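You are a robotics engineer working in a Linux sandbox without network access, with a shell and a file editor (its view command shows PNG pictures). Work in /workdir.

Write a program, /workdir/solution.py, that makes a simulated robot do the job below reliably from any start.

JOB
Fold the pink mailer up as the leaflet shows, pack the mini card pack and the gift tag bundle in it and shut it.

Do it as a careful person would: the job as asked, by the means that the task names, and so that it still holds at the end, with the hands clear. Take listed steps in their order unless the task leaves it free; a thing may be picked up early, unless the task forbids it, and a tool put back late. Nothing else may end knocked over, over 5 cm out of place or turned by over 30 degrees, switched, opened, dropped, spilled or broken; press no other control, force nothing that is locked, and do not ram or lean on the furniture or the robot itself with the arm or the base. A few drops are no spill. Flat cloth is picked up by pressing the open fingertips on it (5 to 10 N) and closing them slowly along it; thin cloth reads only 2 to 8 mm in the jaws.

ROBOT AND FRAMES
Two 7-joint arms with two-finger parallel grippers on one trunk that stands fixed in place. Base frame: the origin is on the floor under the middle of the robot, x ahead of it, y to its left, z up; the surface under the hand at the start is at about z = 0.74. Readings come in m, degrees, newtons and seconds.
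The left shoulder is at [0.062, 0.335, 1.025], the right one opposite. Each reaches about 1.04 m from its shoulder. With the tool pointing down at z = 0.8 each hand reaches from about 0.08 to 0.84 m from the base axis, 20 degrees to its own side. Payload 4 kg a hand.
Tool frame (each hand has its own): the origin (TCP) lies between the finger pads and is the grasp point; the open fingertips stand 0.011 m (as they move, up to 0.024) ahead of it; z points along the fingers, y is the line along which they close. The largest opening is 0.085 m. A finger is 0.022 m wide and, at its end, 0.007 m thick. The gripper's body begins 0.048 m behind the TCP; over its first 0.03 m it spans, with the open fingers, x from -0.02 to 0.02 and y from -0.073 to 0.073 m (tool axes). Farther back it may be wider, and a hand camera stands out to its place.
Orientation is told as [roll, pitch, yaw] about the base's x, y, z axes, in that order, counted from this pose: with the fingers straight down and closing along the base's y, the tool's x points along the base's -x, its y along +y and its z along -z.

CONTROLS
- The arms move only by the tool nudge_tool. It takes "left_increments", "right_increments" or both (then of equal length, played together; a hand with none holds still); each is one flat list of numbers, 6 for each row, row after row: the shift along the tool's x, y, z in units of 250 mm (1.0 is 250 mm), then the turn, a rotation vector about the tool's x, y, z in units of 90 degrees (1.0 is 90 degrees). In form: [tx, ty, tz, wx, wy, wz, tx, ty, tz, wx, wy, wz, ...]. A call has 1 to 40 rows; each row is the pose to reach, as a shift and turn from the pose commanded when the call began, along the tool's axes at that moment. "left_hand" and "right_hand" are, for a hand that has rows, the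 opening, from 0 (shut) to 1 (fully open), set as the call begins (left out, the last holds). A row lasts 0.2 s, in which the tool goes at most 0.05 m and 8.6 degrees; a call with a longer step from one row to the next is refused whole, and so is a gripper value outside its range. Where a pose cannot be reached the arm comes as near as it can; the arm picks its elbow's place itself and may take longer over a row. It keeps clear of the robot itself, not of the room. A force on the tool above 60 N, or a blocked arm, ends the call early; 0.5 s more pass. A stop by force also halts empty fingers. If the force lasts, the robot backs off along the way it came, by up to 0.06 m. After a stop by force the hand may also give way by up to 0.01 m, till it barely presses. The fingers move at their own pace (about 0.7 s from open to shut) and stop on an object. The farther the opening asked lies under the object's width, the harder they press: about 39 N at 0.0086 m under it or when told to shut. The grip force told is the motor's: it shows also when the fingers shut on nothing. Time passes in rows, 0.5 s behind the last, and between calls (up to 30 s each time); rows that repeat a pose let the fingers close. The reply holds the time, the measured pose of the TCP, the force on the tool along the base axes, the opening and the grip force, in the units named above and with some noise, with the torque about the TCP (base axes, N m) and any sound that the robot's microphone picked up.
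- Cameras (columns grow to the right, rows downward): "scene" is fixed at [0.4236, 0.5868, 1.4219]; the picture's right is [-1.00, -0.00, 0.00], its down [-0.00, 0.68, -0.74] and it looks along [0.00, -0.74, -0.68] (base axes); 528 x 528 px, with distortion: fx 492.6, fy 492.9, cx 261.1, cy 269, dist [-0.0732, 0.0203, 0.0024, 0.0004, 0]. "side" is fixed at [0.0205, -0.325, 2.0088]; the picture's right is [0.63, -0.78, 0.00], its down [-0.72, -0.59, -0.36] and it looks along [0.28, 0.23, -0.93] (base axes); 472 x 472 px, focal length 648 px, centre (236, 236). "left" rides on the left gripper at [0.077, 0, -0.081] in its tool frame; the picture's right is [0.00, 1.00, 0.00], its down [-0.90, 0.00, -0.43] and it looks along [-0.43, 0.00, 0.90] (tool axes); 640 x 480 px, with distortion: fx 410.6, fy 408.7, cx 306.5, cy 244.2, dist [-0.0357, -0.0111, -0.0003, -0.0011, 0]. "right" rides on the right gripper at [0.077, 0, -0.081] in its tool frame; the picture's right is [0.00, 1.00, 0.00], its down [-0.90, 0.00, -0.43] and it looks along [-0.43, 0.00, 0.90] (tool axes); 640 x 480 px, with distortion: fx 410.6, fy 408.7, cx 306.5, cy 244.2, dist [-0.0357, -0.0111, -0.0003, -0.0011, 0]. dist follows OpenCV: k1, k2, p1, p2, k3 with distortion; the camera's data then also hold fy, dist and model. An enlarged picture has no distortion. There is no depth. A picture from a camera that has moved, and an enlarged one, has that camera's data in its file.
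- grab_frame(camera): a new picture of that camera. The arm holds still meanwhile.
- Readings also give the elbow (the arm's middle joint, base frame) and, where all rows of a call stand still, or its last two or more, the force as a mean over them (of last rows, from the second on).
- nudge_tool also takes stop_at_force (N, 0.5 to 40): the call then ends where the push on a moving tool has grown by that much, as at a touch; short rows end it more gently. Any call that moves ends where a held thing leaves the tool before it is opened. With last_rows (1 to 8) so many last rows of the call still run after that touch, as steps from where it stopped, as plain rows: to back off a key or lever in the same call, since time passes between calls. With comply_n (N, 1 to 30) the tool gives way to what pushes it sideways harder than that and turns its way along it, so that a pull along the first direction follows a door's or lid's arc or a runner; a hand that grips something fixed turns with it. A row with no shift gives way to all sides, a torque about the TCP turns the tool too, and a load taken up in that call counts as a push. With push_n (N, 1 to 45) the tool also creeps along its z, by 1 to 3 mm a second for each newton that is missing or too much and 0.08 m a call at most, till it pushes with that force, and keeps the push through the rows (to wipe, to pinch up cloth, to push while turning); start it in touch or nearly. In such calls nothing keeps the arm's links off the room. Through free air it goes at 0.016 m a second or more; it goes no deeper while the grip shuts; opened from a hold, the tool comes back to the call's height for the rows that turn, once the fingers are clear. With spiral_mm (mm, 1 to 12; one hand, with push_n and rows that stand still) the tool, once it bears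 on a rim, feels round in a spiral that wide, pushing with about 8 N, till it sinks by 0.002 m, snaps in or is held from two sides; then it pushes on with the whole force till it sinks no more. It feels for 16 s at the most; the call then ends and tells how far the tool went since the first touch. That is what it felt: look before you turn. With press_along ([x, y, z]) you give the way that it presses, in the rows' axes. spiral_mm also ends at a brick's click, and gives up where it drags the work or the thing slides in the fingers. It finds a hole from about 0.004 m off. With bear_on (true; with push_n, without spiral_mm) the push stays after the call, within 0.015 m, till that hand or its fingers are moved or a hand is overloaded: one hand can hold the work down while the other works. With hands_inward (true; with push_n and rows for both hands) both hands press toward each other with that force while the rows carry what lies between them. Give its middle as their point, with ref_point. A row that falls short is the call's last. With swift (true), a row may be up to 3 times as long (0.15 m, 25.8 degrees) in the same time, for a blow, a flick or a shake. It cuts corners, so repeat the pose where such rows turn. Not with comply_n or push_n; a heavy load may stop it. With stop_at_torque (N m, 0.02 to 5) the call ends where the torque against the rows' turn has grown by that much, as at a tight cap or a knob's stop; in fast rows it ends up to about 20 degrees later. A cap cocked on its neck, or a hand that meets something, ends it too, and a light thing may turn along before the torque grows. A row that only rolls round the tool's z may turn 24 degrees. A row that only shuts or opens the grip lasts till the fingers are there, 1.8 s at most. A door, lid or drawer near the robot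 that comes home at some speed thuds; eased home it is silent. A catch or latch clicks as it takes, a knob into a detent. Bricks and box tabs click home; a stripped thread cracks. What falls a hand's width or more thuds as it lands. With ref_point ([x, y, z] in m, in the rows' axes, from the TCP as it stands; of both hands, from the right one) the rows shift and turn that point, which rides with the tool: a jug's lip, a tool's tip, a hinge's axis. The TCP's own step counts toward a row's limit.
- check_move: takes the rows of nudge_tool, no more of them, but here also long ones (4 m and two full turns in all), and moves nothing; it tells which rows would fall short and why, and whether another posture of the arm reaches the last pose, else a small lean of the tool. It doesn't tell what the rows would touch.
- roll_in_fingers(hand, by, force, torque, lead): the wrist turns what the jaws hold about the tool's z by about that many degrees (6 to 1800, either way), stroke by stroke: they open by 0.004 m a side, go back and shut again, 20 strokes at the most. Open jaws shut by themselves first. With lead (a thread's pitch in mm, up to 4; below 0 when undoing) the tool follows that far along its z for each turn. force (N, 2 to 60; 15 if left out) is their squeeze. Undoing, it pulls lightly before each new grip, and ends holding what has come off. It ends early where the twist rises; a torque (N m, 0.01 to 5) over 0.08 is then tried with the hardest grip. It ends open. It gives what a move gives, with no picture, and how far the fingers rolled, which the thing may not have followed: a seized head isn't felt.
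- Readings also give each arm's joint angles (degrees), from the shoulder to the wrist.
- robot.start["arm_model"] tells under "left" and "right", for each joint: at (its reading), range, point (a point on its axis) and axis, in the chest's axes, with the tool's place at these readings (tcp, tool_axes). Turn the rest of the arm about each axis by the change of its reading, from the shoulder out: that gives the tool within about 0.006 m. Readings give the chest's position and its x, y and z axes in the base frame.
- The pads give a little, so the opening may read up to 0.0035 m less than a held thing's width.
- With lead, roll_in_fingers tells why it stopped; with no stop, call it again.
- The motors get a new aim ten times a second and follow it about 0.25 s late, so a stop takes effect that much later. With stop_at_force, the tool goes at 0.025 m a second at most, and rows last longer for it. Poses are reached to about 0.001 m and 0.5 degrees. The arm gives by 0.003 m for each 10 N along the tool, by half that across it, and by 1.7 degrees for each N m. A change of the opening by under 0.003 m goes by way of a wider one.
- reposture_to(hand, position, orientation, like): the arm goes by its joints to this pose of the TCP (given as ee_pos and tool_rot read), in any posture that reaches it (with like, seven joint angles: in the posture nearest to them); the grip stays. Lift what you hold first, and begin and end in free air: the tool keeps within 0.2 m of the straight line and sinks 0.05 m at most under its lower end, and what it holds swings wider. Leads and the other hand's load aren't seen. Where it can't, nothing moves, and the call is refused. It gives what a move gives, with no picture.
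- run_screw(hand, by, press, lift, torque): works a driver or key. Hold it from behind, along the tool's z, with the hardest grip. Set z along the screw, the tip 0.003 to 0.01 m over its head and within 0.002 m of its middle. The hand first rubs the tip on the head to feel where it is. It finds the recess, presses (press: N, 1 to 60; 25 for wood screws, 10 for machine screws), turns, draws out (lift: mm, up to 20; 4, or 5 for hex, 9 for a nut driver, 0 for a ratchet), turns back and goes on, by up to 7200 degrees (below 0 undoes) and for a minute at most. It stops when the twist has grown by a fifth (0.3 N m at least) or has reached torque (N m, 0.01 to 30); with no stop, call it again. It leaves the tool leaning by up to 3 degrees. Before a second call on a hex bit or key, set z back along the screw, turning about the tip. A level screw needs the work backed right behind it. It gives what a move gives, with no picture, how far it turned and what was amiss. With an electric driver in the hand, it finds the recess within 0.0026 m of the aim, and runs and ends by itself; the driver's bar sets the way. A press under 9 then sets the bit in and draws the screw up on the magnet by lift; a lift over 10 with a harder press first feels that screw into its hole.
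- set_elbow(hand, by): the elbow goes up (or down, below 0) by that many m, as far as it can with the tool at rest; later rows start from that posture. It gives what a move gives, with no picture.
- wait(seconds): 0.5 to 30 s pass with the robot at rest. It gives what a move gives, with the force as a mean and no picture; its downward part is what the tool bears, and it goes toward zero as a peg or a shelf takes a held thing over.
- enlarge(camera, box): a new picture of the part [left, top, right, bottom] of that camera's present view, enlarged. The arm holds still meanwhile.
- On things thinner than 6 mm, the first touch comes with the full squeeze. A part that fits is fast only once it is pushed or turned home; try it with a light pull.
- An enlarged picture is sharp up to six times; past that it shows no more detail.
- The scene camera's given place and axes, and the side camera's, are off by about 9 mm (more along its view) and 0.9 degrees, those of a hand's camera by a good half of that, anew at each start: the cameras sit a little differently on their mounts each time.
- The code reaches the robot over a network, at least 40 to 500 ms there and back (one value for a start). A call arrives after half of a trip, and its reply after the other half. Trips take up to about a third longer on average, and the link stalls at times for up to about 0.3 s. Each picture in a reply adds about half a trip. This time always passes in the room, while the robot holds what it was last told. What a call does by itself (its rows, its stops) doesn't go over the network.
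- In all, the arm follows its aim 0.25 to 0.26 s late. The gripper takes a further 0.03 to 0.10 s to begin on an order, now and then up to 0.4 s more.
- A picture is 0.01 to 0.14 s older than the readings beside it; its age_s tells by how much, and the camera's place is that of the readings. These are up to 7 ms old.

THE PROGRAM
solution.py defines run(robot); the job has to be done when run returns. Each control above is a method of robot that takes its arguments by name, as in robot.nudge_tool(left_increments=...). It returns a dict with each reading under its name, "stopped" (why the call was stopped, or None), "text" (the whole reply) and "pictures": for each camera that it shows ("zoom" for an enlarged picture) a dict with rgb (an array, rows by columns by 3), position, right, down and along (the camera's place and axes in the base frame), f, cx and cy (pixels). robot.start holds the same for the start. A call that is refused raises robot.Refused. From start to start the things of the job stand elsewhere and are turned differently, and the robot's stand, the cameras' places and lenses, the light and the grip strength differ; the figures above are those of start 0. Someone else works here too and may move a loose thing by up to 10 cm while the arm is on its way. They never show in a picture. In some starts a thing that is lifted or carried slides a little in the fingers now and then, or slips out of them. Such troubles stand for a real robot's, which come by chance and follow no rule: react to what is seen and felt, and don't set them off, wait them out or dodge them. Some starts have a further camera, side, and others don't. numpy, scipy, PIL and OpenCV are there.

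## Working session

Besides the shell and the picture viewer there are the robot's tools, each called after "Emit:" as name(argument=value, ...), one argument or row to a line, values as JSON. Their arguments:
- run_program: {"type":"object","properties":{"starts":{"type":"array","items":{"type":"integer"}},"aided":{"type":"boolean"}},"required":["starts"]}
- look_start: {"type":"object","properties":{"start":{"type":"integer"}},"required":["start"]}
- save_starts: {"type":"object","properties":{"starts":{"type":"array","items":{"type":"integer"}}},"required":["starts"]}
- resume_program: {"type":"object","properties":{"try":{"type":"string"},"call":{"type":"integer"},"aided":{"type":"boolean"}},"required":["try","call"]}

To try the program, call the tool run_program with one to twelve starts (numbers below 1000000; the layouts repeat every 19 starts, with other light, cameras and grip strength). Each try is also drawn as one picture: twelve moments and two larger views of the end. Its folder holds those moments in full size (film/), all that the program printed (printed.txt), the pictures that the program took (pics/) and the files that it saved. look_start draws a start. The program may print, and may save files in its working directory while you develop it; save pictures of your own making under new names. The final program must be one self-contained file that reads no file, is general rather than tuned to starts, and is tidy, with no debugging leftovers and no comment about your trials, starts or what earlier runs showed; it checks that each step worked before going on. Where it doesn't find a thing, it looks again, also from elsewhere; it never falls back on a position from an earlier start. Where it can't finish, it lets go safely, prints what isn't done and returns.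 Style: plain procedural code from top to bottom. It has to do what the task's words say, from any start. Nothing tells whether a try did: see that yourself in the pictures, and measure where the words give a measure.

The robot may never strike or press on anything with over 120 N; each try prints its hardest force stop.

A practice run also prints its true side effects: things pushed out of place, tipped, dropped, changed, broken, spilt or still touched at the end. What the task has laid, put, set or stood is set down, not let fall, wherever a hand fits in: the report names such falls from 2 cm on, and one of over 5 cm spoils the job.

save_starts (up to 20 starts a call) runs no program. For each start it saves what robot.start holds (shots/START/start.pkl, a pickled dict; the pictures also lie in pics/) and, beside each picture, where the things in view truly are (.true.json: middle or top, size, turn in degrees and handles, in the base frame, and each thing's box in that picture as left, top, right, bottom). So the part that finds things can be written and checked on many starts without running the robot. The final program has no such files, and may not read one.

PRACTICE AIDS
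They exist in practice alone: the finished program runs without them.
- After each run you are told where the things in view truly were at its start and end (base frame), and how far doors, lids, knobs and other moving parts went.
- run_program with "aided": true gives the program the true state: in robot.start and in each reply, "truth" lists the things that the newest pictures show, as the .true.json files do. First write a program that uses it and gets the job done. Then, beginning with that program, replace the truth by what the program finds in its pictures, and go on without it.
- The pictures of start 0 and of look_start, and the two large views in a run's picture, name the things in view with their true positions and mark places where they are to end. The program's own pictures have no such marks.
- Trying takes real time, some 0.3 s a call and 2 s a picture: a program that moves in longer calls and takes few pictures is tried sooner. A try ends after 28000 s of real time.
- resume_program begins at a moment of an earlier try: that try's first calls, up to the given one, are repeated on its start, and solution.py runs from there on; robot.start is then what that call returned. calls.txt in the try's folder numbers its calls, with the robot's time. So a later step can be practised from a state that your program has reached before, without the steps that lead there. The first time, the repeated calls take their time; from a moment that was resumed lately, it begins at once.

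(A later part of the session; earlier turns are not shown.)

View /workdir/v/a.png

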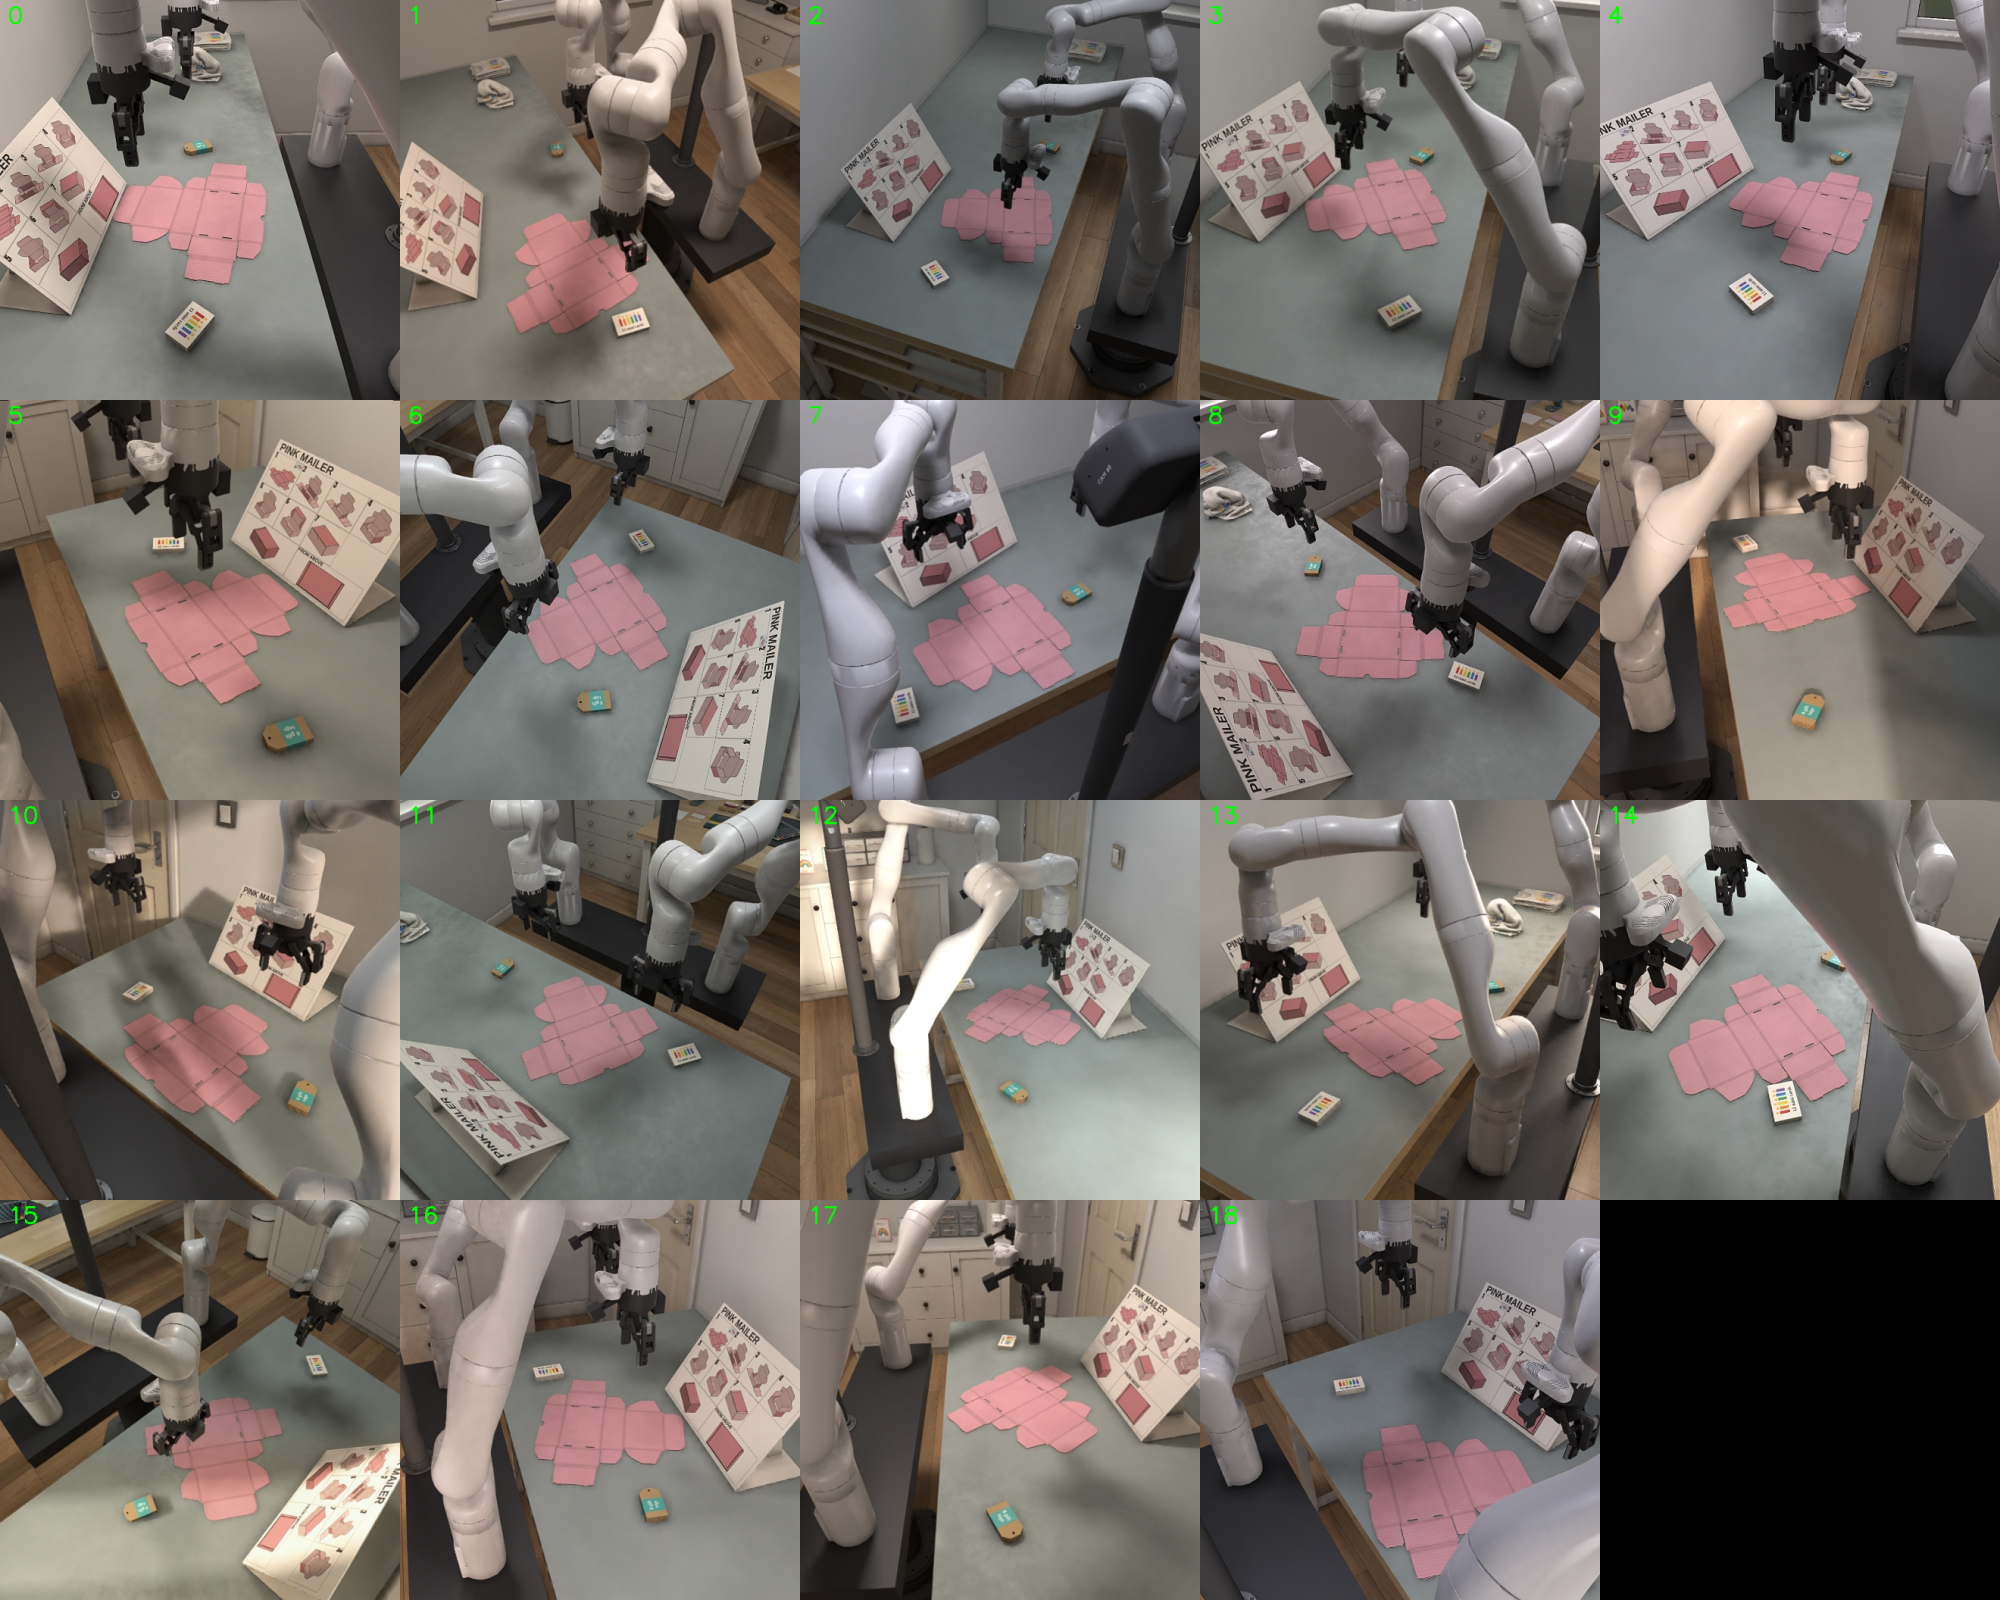

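View /workdir/v/b.png

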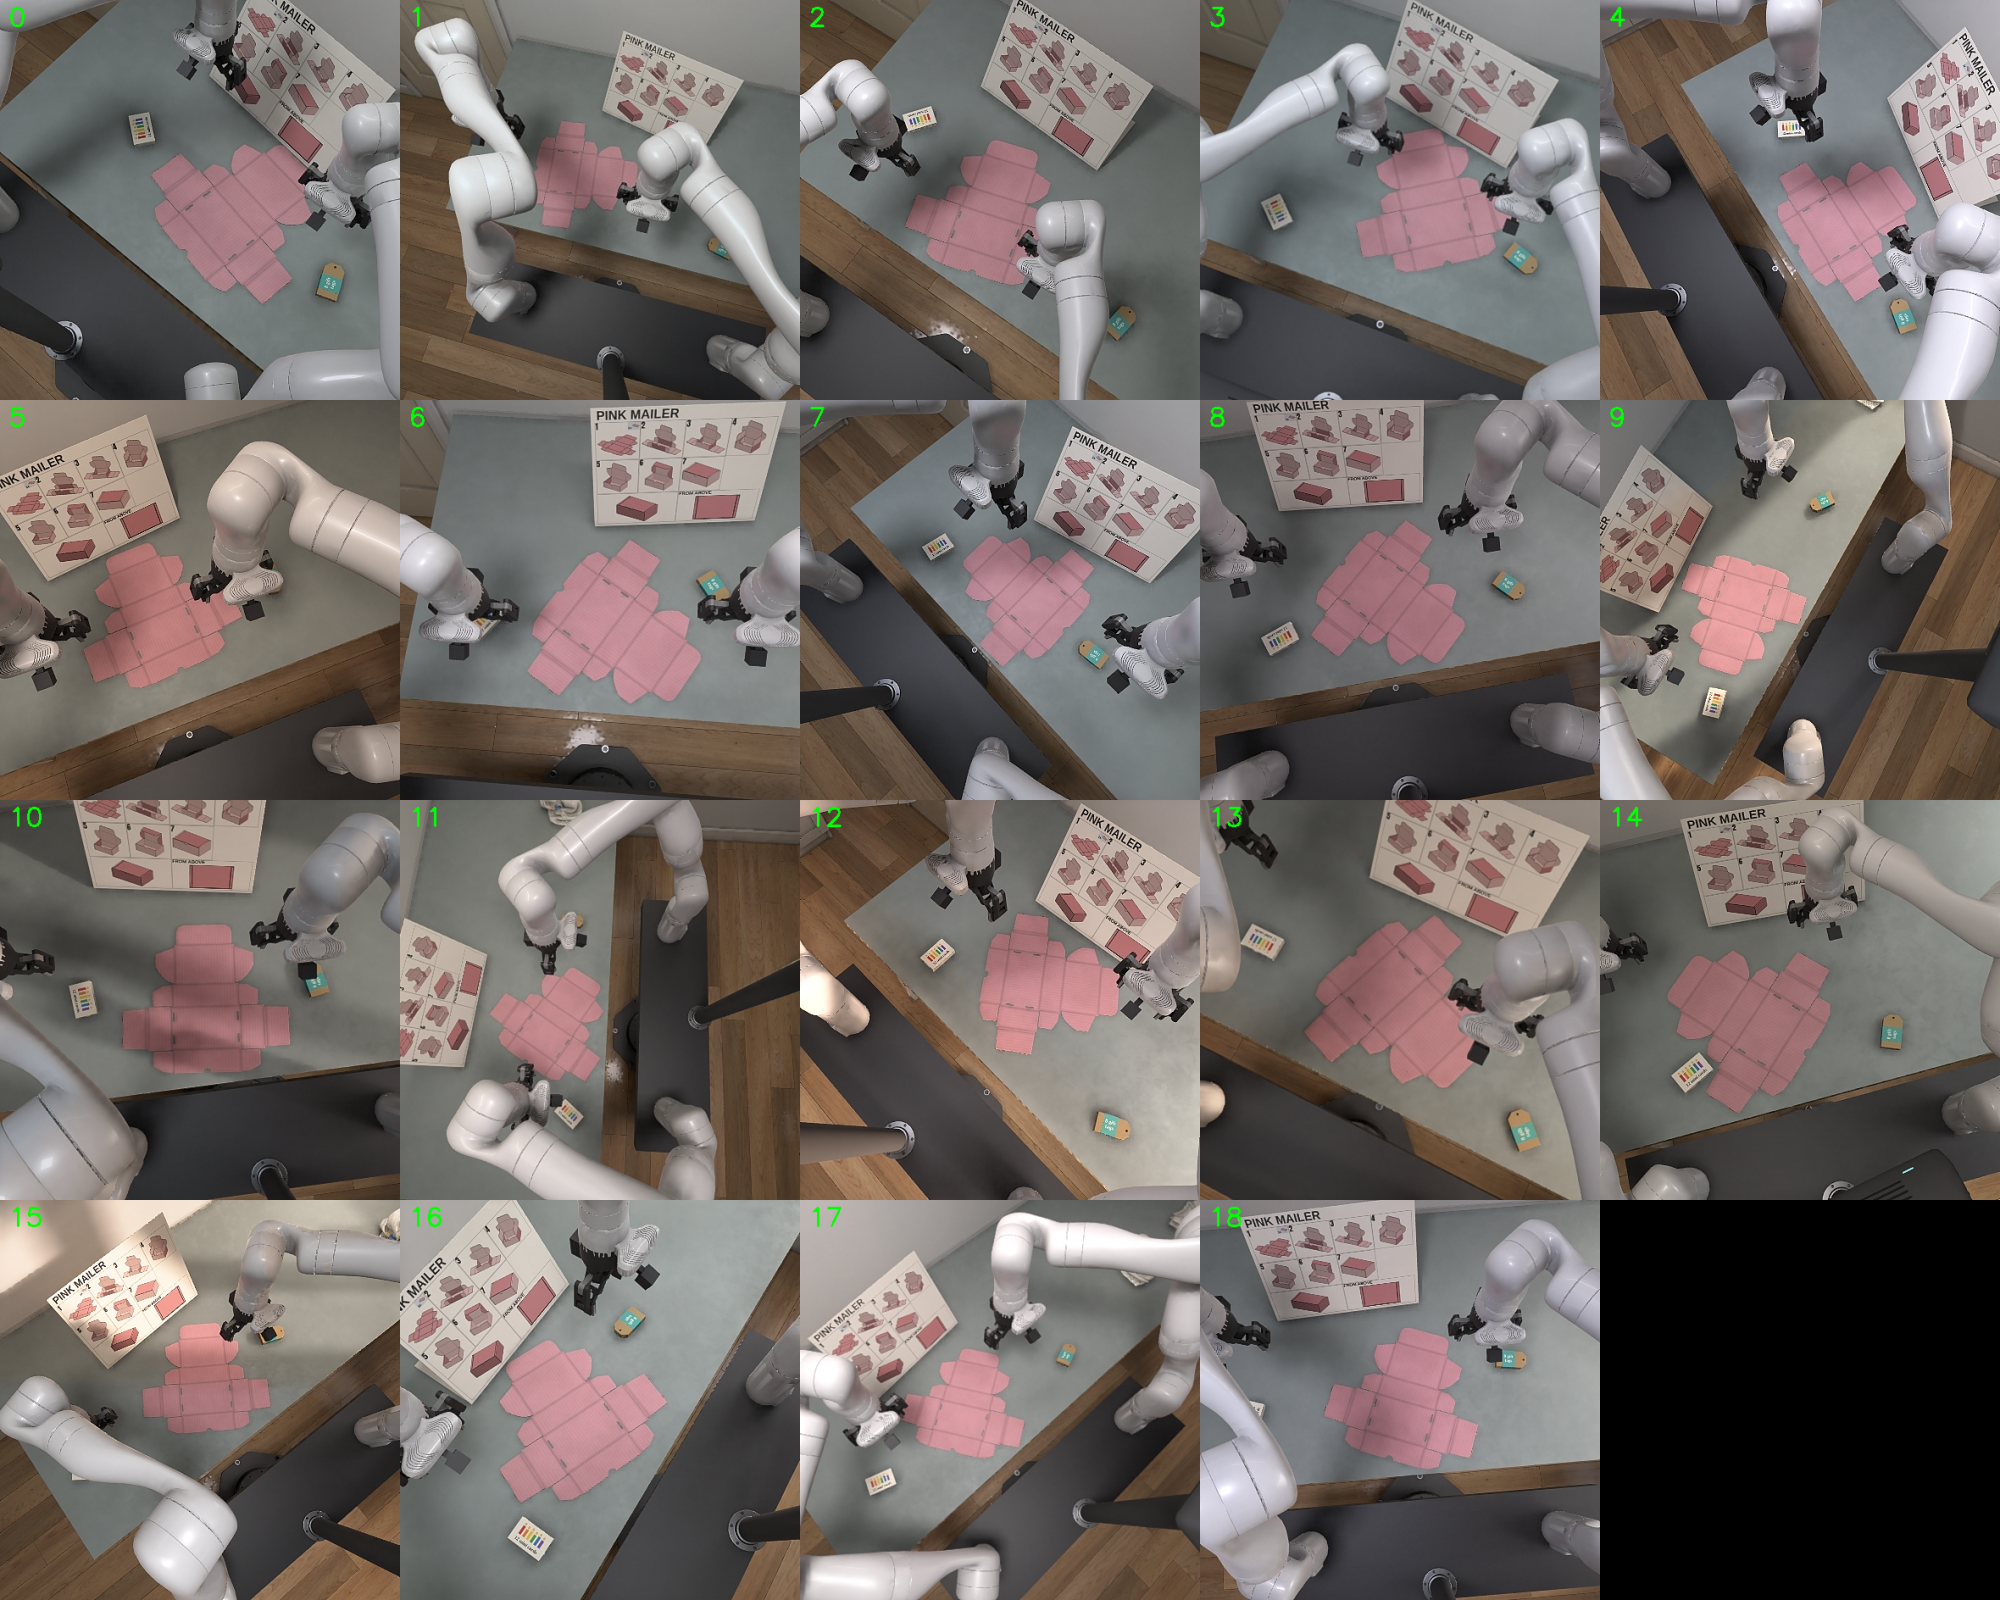

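```bash
cd /workdir; cat > lib0.py <<'E'
import numpy as np, cv2
from scipy.spatial.transform import Rotation as Rot, Slerp
R0=np.diag([-1.,1,-1])
def tool_R(rpy): return Rot.from_euler('xyz',rpy,degrees=True).as_matrix()@R0
E
cat > solution.py <<'E'
import numpy as np, cv2
from scipy.spatial.transform import Rotation as Rot, Slerp
R0=np.diag([-1.,1,-1])
def tool_R(rpy): return Rot.from_euler('xyz',rpy,degrees=True).as_matrix()@R0
def run(robot):
    st={'r':robot.start}
    cmd={h:(np.array(robot.start[h+'_ee_pos']),tool_R(robot.start[h+'_tool_rot'])) for h in('left','right')}
    def go(h,p,rpy,**k):
        p0,Ra=cmd[h]; R1=tool_R(rpy); p=np.array(p,float)
        d=Ra.T@(p-p0); w=Rot.from_matrix(Ra.T@R1).as_rotvec()
        n=int(max(np.linalg.norm(d)/0.04,np.degrees(np.linalg.norm(w))/8))+1
        rows=[]
        for i in range(1,n+1): rows+=list(d*i/n/0.25)+list(w*i/n/(np.pi/2))
        r=robot.nudge_tool(**{h+'_increments':[float(x) for x in rows]},**k)
        cmd[h]=(p,R1); print(r['text']); print(list(r['pictures']) if 'pictures' in r else None)
        return r
    go('right',[0.45,-0.4,1.05],[0,0,0])
    go('left',[0.50,-0.05,1.05],[0,-25,0])
    r=robot.grab_frame(camera='left')
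    for box in ([0,0,320,240],[320,0,640,240],[0,240,320,480],[320,240,640,480],[160,120,480,360]):
        robot.enlarge(camera='left',box=box)
    go('left',[0.56,-0.07,1.05],[0,25,0])
    r=robot.grab_frame(camera='left')
    for box in ([0,0,320,240],[320,0,640,240],[0,240,320,480],[320,240,640,480],[160,120,480,360]):
        robot.enlarge(camera='left',box=box)
E
```

```text
(no output)
```

Emit:
run_program(
  starts=[4],
  aided=true,
)

```text
start 4: the program ran to its end; ended at 8 s after 15 calls; force stops 0; side effects: none; picture: runs/002_start4/film.png
truly, at the start (base frame, m): pink mailer middle [0.426, -0.069, 0.741], turned -92.0 degrees; mini card pack middle [0.501, 0.256, 0.749], turned -29.0 degrees; pink mailer inside top [0.43, -0.069, 0.743], turned -92.0 degrees; gift tag bundle middle [0.458, -0.375, 0.749], turned 75.0 degrees; pink mailer right inner wall middle [0.42, -0.252, 0.741], turned to 0.0 degrees (shut 90.0, open 0.0); pink mailer right wall top middle [0.421, -0.22, 0.741], turned to 0.0 degrees (shut 90.0, open 0.0); pink mailer right back ear middle [0.504, -0.18, 0.741], turned to 0.0 degrees (shut 90.0, open 0.0); pink mailer right outer wall middle [0.422, -0.187, 0.741], turned to -0.0 degrees (shut 90.0, open 0.0); pink mailer right lid wing middle [0.588, -0.173, 0.741], turned to 0.0 degrees (shut 90.0, open 0.0); pink mailer right front ear middle [0.34, -0.175, 0.741], turned to -0.0 degrees (shut 90.0, open 0.0); pink mailer back wall middle [0.509, -0.071, 0.741], turned to -0.0 degrees (shut 90.0, open 0.0); pink mailer lid middle [0.591, -0.074, 0.741], turned to -0.0 degrees (shut 90.0, open 0.0); pink mailer left inner wall middle [0.431, 0.114, 0.741], turned to 0.0 degrees (shut 90.0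, open 0.0); pink mailer left wall top middle [0.43, 0.082, 0.741], turned to 0.0 degrees (shut 90.0, open 0.0); pink mailer left outer wall middle [0.429, 0.049, 0.741], turned to -0.0 degrees (shut 90.0, open 0.0); pink mailer front wall middle [0.342, -0.066, 0.741], turned to 0.0 degrees (shut 90.0, open 0.0)
truly, at the end (base frame, m): pink mailer middle [0.426, -0.069, 0.741], turned -92.0 degrees; mini card pack middle [0.501, 0.256, 0.749], turned -29.0 degrees; pink mailer inside top [0.43, -0.069, 0.743], turned -92.0 degrees; gift tag bundle middle [0.458, -0.375, 0.749], turned 75.0 degrees; pink mailer back wall middle [0.509, -0.071, 0.741], turned to -0.0 degrees (shut 90.0, open 0.0); pink mailer lid middle [0.591, -0.074, 0.741], turned to -0.0 degrees (shut 90.0, open 0.0); pink mailer left lid wing middle [0.595, 0.025, 0.741], turned to 0.0 degrees (shut 90.0, open 0.0); pink mailer left back ear middle [0.511, 0.037, 0.741], turned to 0.0 degrees (shut 90.0, open 0.0); pink mailer right lid wing middle [0.588, -0.173, 0.741], turned to 0.0 degrees (shut 90.0, open 0.0); pink mailer right back ear middle [0.504, -0.18, 0.741], turned to 0.0 degrees (shut 90.0, open 0.0); pink mailer tuck flap middle [0.669, -0.076, 0.741], turned to -0.0 degrees (shut 90.0, open 0.0); pink mailer right inner wall middle [0.42, -0.252, 0.741], turned to 0.0 degrees (shut 90.0, open 0.0); pink mailer left outer wall middle [0.429, 0.049, 0.741], turned to -0.0 degrees (shut 90.0, open 0.0); pink mailer right outer wall middle [0.422, -0.187, 0.741], turned to -0.0 degrees (shut 90.0, open 0.0); pink mailer right wall top middle [0.421, -0.22, 0.741], turned to 0.0 degrees (shut 90.0, open 0.0); pink mailer left wall top middle [0.43, 0.082, 0.741], turned to 0.0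 degrees (shut 90.0, open 0.0)
truly, parts that move: pink mailer right inner wall turns from 90 (shut) to 0 (open) degrees: 0 at the start, 0 to 0 on the way, 0 at the end; pink mailer right wall top turns from 90 (shut) to 0 (open) degrees: 0 at the start, 0 to 0 on the way, 0 at the end; pink mailer right back ear turns from 90 (shut) to 0 (open) degrees: 0 at the start, 0 to 0 on the way, 0 at the end; pink mailer right outer wall turns from 90 (shut) to 0 (open) degrees: -0 at the start, -0 to -0 on the way, -0 at the end; pink mailer right lid wing turns from 90 (shut) to 0 (open) degrees: 0 at the start, 0 to 0 on the way, 0 at the end; pink mailer right front ear turns from 90 (shut) to 0 (open) degrees: -0 at the start, -0 to -0 on the way, -0 at the end; pink mailer back wall turns from 90 (shut) to 0 (open) degrees: -0 at the start, -0 to -0 on the way, -0 at the end; pink mailer lid turns from 90 (shut) to 0 (open) degrees: -0 at the start, -0 to -0 on the way, -0 at the end
clock: 1.4
left_ee_pos: [0.4443, 0.118, 1.0795]
left_tool_rot: [0.0, 0.0, 0.0]
left_ft_force: [0.2, -0.4, -0.5]
left_torque: [0.03, -0.03, -0.01]
left_gripper_width: 0.0854
left_finger_force: 0.0
left_joint angles: [13.3, 19.2, -22.4, 78.6, 7.2, 83.6, 144.6]
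left_elbow: [0.1936, 0.3044, 1.4227]
right_ee_pos: [0.4488, -0.3984, 1.047]
right_tool_rot: [0.2, -0.1, 0.1]
right_ft_force: [-0.4, -0.9, 0.3]
right_torque: [0.0, 0.0, -0.02]
right_gripper_width: 0.0852
right_finger_force: 0.0
right_joint angles: [-52.0, 21.3, -58.6, 90.9, 18.3, 78.0, 171.5]
right_elbow: [0.1421, -0.4512, 1.4201]
right joints allow a turn about the tool's z of: [360.0, -50.0]
chest position: [-0.0001, 0.0001, 1.0247]
chest axes: [[1.0, 0.0, 0.0001], [0.0, 1.0, 0.0], [-0.0001, 0.0, 1.0]]
[]
clock: 3.3
left_ee_pos: [0.499, -0.05, 1.0495]
left_tool_rot: [0.0, -24.9, 0.1]
left_ft_force: [0.6, -0.2, 0.2]
left_torque: [-0.02, 0.0, -0.01]
left_gripper_width: 0.0854
left_finger_force: 0.0
left_joint angles: [39.0, 27.4, -19.1, 76.9, 32.1, 65.3, 114.1]
left_elbow: [0.2101, 0.2151, 1.398]
right_ee_pos: [0.4491, -0.3982, 1.0465]
right_tool_rot: [0.0, 0.0, 0.0]
right_ft_force: [0.0, 0.1, -0.1]
right_torque: [0.0, -0.01, -0.02]
right_gripper_width: 0.0852
right_finger_force: 0.1
right_joint angles: [-51.6, 21.4, -58.4, 90.9, 18.5, 78.1, 171.2]
right_elbow: [0.1477, -0.4499, 1.4177]
left joints allow a turn about the tool's z of: [70.0, -350.0]
chest position: [0.0, 0.0001, 1.0247]
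chest axes: [[1.0, -0.0001, 0.0], [0.0001, 1.0, 0.0], [0.0, 0.0, 1.0]]
[]
clock: 6.6
left_ee_pos: [0.5406, -0.0625, 1.0508]
left_tool_rot: [-0.3, 7.9, 0.1]
left_ft_force: [0.8, 0.0, -0.1]
left_torque: [0.0, 0.01, 0.0]
left_gripper_width: 0.0854
left_finger_force: 0.1
left_joint angles: [35.9, 59.5, -10.4, 8.9, 3.9, 117.8, 139.9]
left_elbow: [0.3538, 0.122, 1.2404]
left hand out of reach, approached as far as the arm can: row 5 (row 5: joint 6 at its end (1 is at the shoulder); short by 0.005 m and 3.0 degrees)
right_ee_pos: [0.4492, -0.3981, 1.0466]
right_tool_rot: [0.0, 0.0, 0.0]
right_ft_force: [0.3, 1.6, -0.6]
right_torque: [-0.03, 0.07, 0.01]
right_gripper_width: 0.0852
right_finger_force: 0.1
right_joint angles: [-51.6, 21.4, -58.4, 90.8, 18.5, 78.1, 171.2]
right_elbow: [0.1477, -0.4499, 1.4177]
left joints allow a turn about the tool's z of: [30.0, -320.0]
chest position: [0.0, 0.0001, 1.0247]
chest axes: [[1.0, 0.0, 0.0], [0.0, 1.0, 0.0], [0.0, 0.0, 1.0]]
[]
```

```bash
cd /workdir; ls runs/002_start4 runs/002_start4/pics runs/002_start4/film; cat runs/002_start4/calls.txt; python3 -c "
import cv2,glob,numpy as np
for f in sorted(glob.glob('runs/002_start4/pics/*.png')): print(f,cv2.imread(f).shape)
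"
```

```text
runs/002_start4:
calls.txt
film
film.png
pics
printed.txt
solution.py

runs/002_start4/film:
00_0s.png
01_0s.png
02_0s.png
03_7s.png
04_7s.png
05_7s.png
06_7s.png
07_7s.png
08_7s.png
09_8s.png
10_8s.png
11_8s.png

runs/002_start4/pics:
000_left.json
000_left.png
000_right.json
000_right.png
000_scene.json
000_scene.png
000_side.json
000_side.png
003_left.json
003_left.png
004_zoom.json
004_zoom.png
005_zoom.json
005_zoom.png
006_zoom.json
006_zoom.png
007_zoom.json
007_zoom.png
008_zoom.json
008_zoom.png
011_left.json
011_left.png
012_zoom.json
012_zoom.png
013_zoom.json
013_zoom.png
014_zoom.json
014_zoom.png
015_zoom.json
015_zoom.png
016_zoom.json
016_zoom.png
1 1.4 s nudge_tool
2 3.3 s nudge_tool
3 3.4 s grab_frame
4 3.6 s enlarge
5 3.8 s enlarge
6 4.0 s enlarge
7 4.2 s enlarge
8 4.4 s enlarge
9 6.6 s nudge_tool
10 6.8 s grab_frame
11 7.0 s enlarge
12 7.2 s enlarge
13 7.3 s enlarge
14 7.6 s enlarge
15 7.8 s enlarge
runs/002_start4/pics/000_left.png (480, 640, 3)
runs/002_start4/pics/000_right.png (480, 640, 3)
runs/002_start4/pics/000_scene.png (528, 528, 3)
runs/002_start4/pics/000_side.png (472, 472, 3)
runs/002_start4/pics/003_left.png (480, 640, 3)
runs/002_start4/pics/004_zoom.png (480, 640, 3)
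runs/002_start4/pics/005_zoom.png (480, 640, 3)
runs/002_start4/pics/006_zoom.png (480, 640, 3)
runs/002_start4/pics/007_zoom.png (480, 640, 3)
runs/002_start4/pics/008_zoom.png (480, 640, 3)
runs/002_start4/pics/011_left.png (480, 640, 3)
runs/002_start4/pics/012_zoom.png (480, 640, 3)
runs/002_start4/pics/013_zoom.png (480, 640, 3)
runs/002_start4/pics/014_zoom.png (480, 640, 3)
runs/002_start4/pics/015_zoom.png (480, 640, 3)
runs/002_start4/pics/016_zoom.png (480, 640, 3)
```

View /workdir/runs/002_start4/film.png

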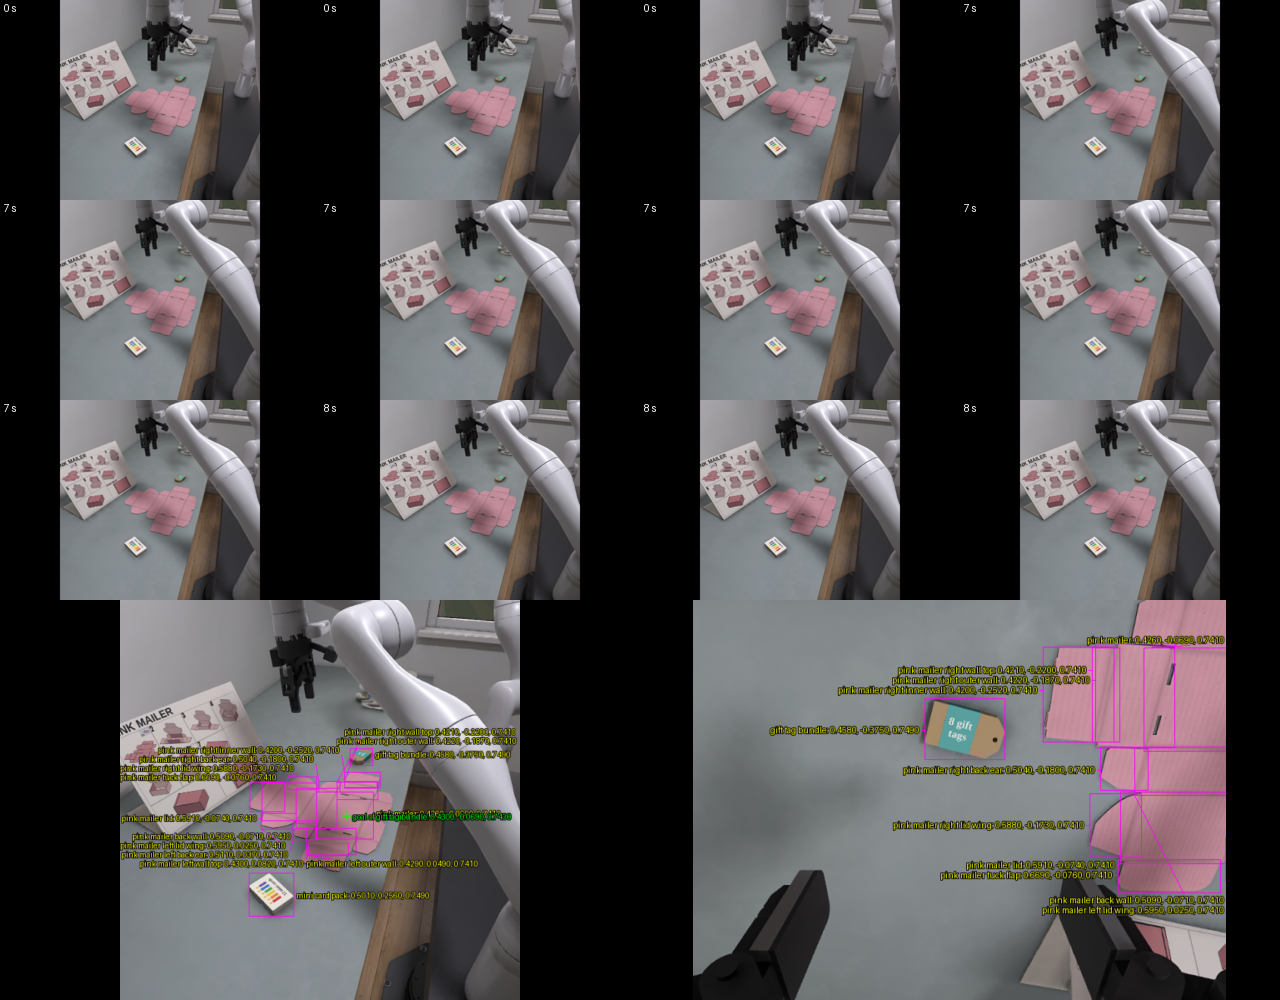

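```bash
cd /workdir; python3 -c "
import cv2,glob,numpy as np
P='runs/002_start4/pics/'
g=lambda n:cv2.imread(P+n+'.png')
cv2.imwrite('v/a.png',cv2.rotate(np.vstack([np.hstack([g('004_zoom'),g('005_zoom')]),np.hstack([g('006_zoom'),g('007_zoom')])]),cv2.ROTATE_180))
cv2.imwrite('v/b.png',cv2.rotate(np.vstack([np.hstack([g('012_zoom'),g('013_zoom')]),np.hstack([g('014_zoom'),g('015_zoom')])]),cv2.ROTATE_180))
"
```

```text
(no output)
```

View /workdir/v/a.png

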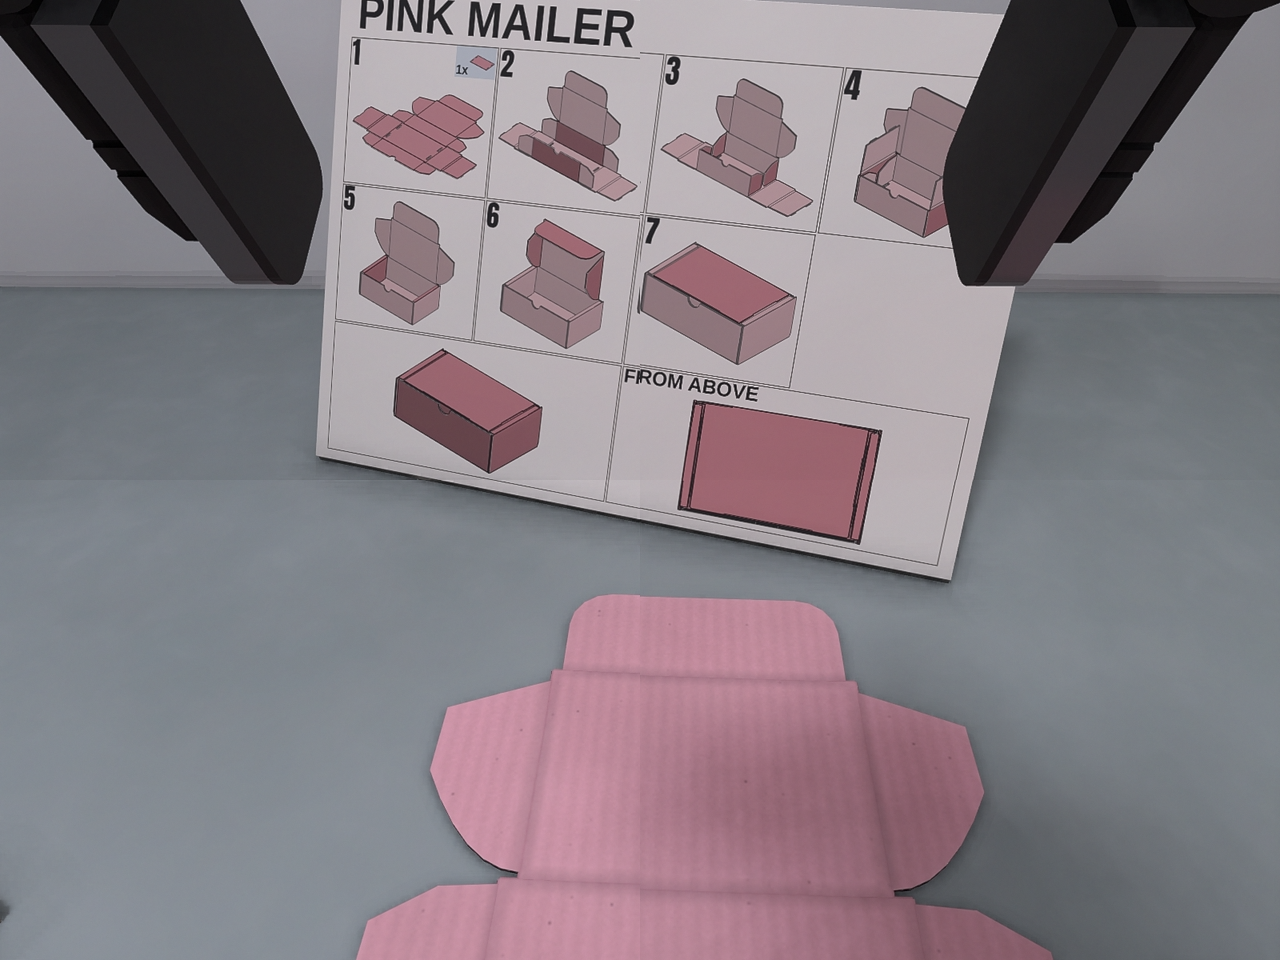

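View /workdir/v/b.png

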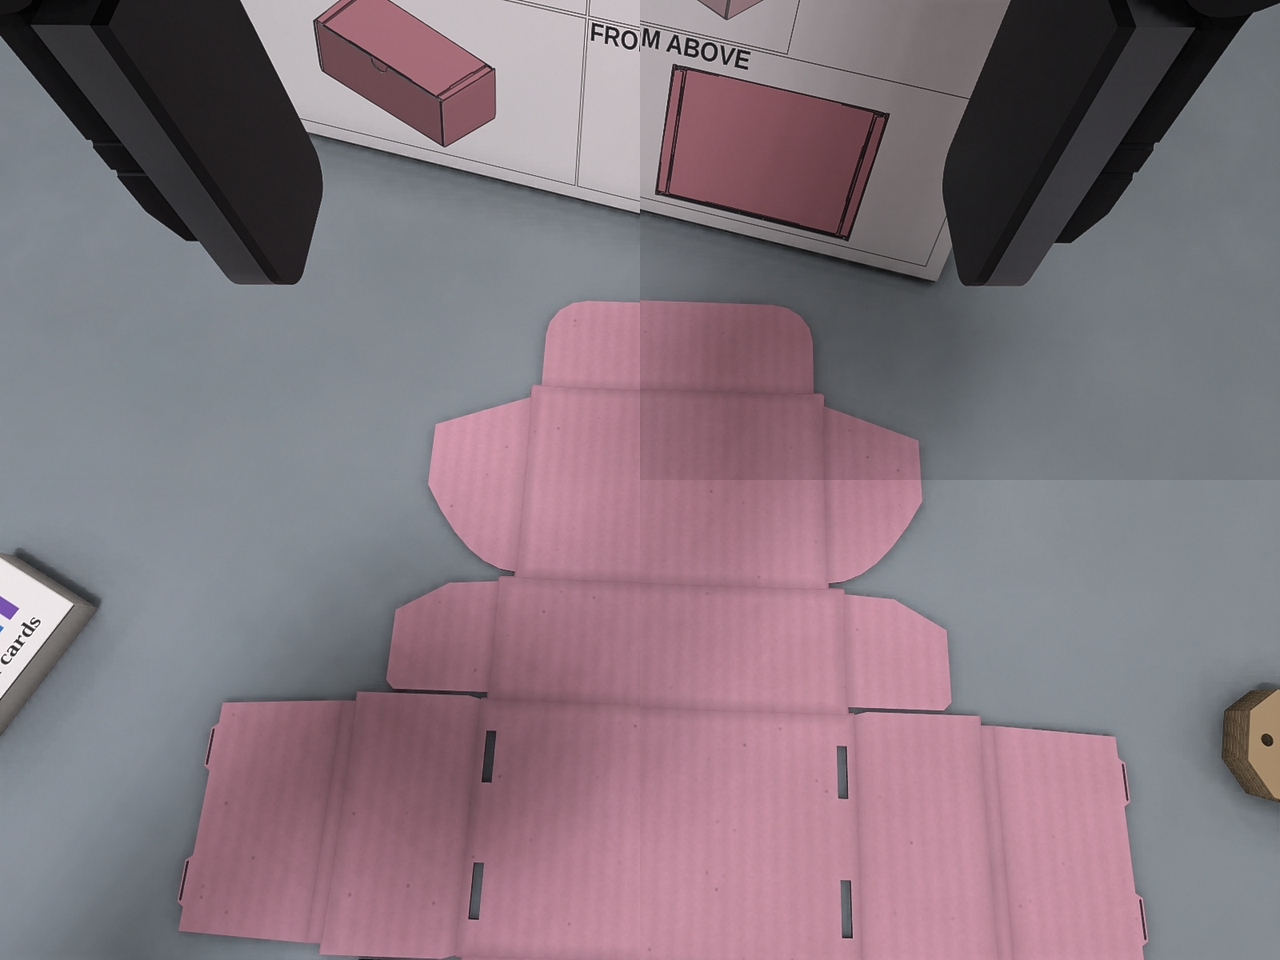

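```bash
cd /workdir; python3 - <<'E'
import json,glob,numpy as np,collections
acc=collections.defaultdict(list)
for s in range(19):
    th={}
    for f in glob.glob(f'/workdir/shots/{s}/pics/*.true.json'):
        for t in json.load(open(f))['things']: th[t['name']]=t
    m=th['pink mailer']; c=np.array(m['centre'][:2]); a=np.radians(m['yaw'])
    # refine yaw
    if 'pink mailer left inner wall' in th and 'pink mailer right inner wall' in th:
        d=np.array(th['pink mailer right inner wall']['centre'][:2])-th['pink mailer left inner wall']['centre'][:2]; a=np.arctan2(d[1],d[0])
    R=np.array([[np.cos(a),np.sin(a)],[-np.sin(a),np.cos(a)]])
    for n,t in th.items():
        if n.startswith('pink mailer'):
            for k in('centre','pivot','top'):
                if k in t: acc[n,k].append(R@(np.array(t[k][:2])-c))
            if 'handles' in t: acc[n,'handle'].append(R@(np.array(t['handles'][0][:2])-c))
for k in sorted(acc): print(k,len(acc[k]),np.round(1000*np.mean(acc[k],0),1))
E
cat > solution.py <<'E'
import numpy as np, cv2, pickle
from scipy.spatial.transform import Rotation as Rot, Slerp
R0=np.diag([-1.,1,-1])
def tool_R(rpy): return Rot.from_euler('xyz',rpy,degrees=True).as_matrix()@R0
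def run(robot):
    st={'r':robot.start}
    def go(h,p,rpy,**k):
        p0,Ra=np.array(st['r'][h+'_ee_pos']),tool_R(st['r'][h+'_tool_rot']); R1=tool_R(rpy); p=np.array(p,float)
        d=Ra.T@(p-p0); w=Rot.from_matrix(Ra.T@R1).as_rotvec()
        n=int(max(np.linalg.norm(d)/0.04,np.degrees(np.linalg.norm(w))/8))+1
        rows=[]
        for i in range(1,n+1): rows+=list(d*i/n/0.25)+list(w*i/n/(np.pi/2))
        r=robot.nudge_tool(**{h+'_increments':[float(x) for x in rows]},**k)
        st['r']=r
        print([l for l in r['text'].split('\n') if 'reach' in l], r[h+'_ee_pos'], r[h+'_tool_rot'])
        return r
    go('right',[0.45,-0.45,1.05],[0,0,0])
    go('left',[0.58,-0.05,1.0],[0,-35,0],left_hand=1)
    r=robot.grab_frame(camera='left')
    for box in ([320,180,480,300],[180,180,340,300],[320,280,480,400],[180,280,340,400]):
        robot.enlarge(camera='left',box=box)
    for p in ([0.30,-0.07],[0.42,-0.07],[0.5,-0.07],[0.35,0.05],[0.35,-0.2]):
        go('left',p+[0.86],[0,15,0])
        robot.wait(seconds=0.5)
        robot.enlarge(camera='left',box=[0,0,640,480])
    # look at the right gripper
    go('left',[0.42,0.0,0.95],[0,0,0])
    go('left',[0.42,0.05,0.95],[0,0,-90])
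    go('left',[0.42,0.05,0.95],[-65,0,-90]) if 0 else None
    R=Rot.from_euler('z',-90,degrees=True)*Rot.from_euler('y',-65,degrees=True)
    go('left',[0.42,0.05,0.95],R.as_euler('xyz',degrees=True))
    for yaw,op in((0,1),(90,1),(90,0),(90,0.5)):
        go('right',[0.42,-0.25,0.92],[0,0,yaw],right_hand=op)
        robot.wait(seconds=0.8)
        robot.enlarge(camera='left',box=[0,0,640,480])
E
```

```text
('pink mailer', 'centre') 19 [0. 0.]
('pink mailer back wall', 'centre') 18 [-0.  83.6]
('pink mailer back wall', 'pivot') 18 [ 0. 54.]
('pink mailer front wall', 'centre') 13 [ -0.1 -83.4]
('pink mailer front wall', 'pivot') 13 [ -0.2 -54.1]
('pink mailer inside', 'top') 19 [-0.1  4. ]
('pink mailer left back ear', 'centre') 13 [-108.6   82.5]
('pink mailer left back ear', 'handle') 13 [-126.8   78.6]
('pink mailer left back ear', 'pivot') 13 [-84.9  84.3]
('pink mailer left front ear', 'centre') 10 [-108.8  -81.8]
('pink mailer left front ear', 'handle') 10 [-127.1  -78.2]
('pink mailer left front ear', 'pivot') 10 [-85.  -83.9]
('pink mailer left inner wall', 'centre') 11 [-1.83e+02  1.00e-01]
('pink mailer left inner wall', 'handle') 11 [-204.3   -0. ]
('pink mailer left inner wall', 'pivot') 11 [-153.9   -0.2]
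('pink mailer left lid wing', 'centre') 12 [-98.7 166.1]
('pink mailer left lid wing', 'handle') 12 [-119.1  177. ]
('pink mailer left lid wing', 'pivot') 12 [-76.9 163.9]
('pink mailer left outer wall', 'centre') 13 [-1.181e+02  1.000e-01]
('pink mailer left outer wall', 'pivot') 13 [-88.5   0.2]
('pink mailer left wall top', 'centre') 13 [-150.9    0. ]
('pink mailer left wall top', 'pivot') 13 [-147.4    0. ]
('pink mailer lid', 'centre') 16 [1.000e-01 1.654e+02]
('pink mailer lid', 'pivot') 16 [-1.00e-01  1.13e+02]
('pink mailer right back ear', 'centre') 17 [108.6  82. ]
('pink mailer right back ear', 'handle') 17 [126.8  78.2]
('pink mailer right back ear', 'pivot') 17 [84.9 84.2]
('pink mailer right front ear', 'centre') 14 [108.6 -82.1]
('pink mailer right front ear', 'handle') 14 [126.7 -78.3]
('pink mailer right front ear', 'pivot') 14 [ 84.8 -84.2]
('pink mailer right inner wall', 'centre') 14 [1.832e+02 1.000e-01]
('pink mailer right inner wall', 'handle') 14 [2.043e+02 2.000e-01]
('pink mailer right inner wall', 'pivot') 14 [154.1   0.3]
('pink mailer right lid wing', 'centre') 15 [ 98.6 165.8]
('pink mailer right lid wing', 'handle') 15 [118.9 176.8]
('pink mailer right lid wing', 'pivot') 15 [ 77.  163.7]
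('pink mailer right outer wall', 'centre') 18 [1.18e+02 1.00e-01]
('pink mailer right outer wall', 'pivot') 18 [88.3 -0. ]
('pink mailer right wall top', 'centre') 16 [151.   0.]
('pink mailer right wall top', 'pivot') 16 [1.472e+02 1.000e-01]
('pink mailer tuck flap', 'centre') 13 [1.000e-01 2.436e+02]
('pink mailer tuck flap', 'handle') 13 [1.000e-01 2.616e+02]
('pink mailer tuck flap', 'pivot') 13 [-1.000e-01  2.175e+02]
```

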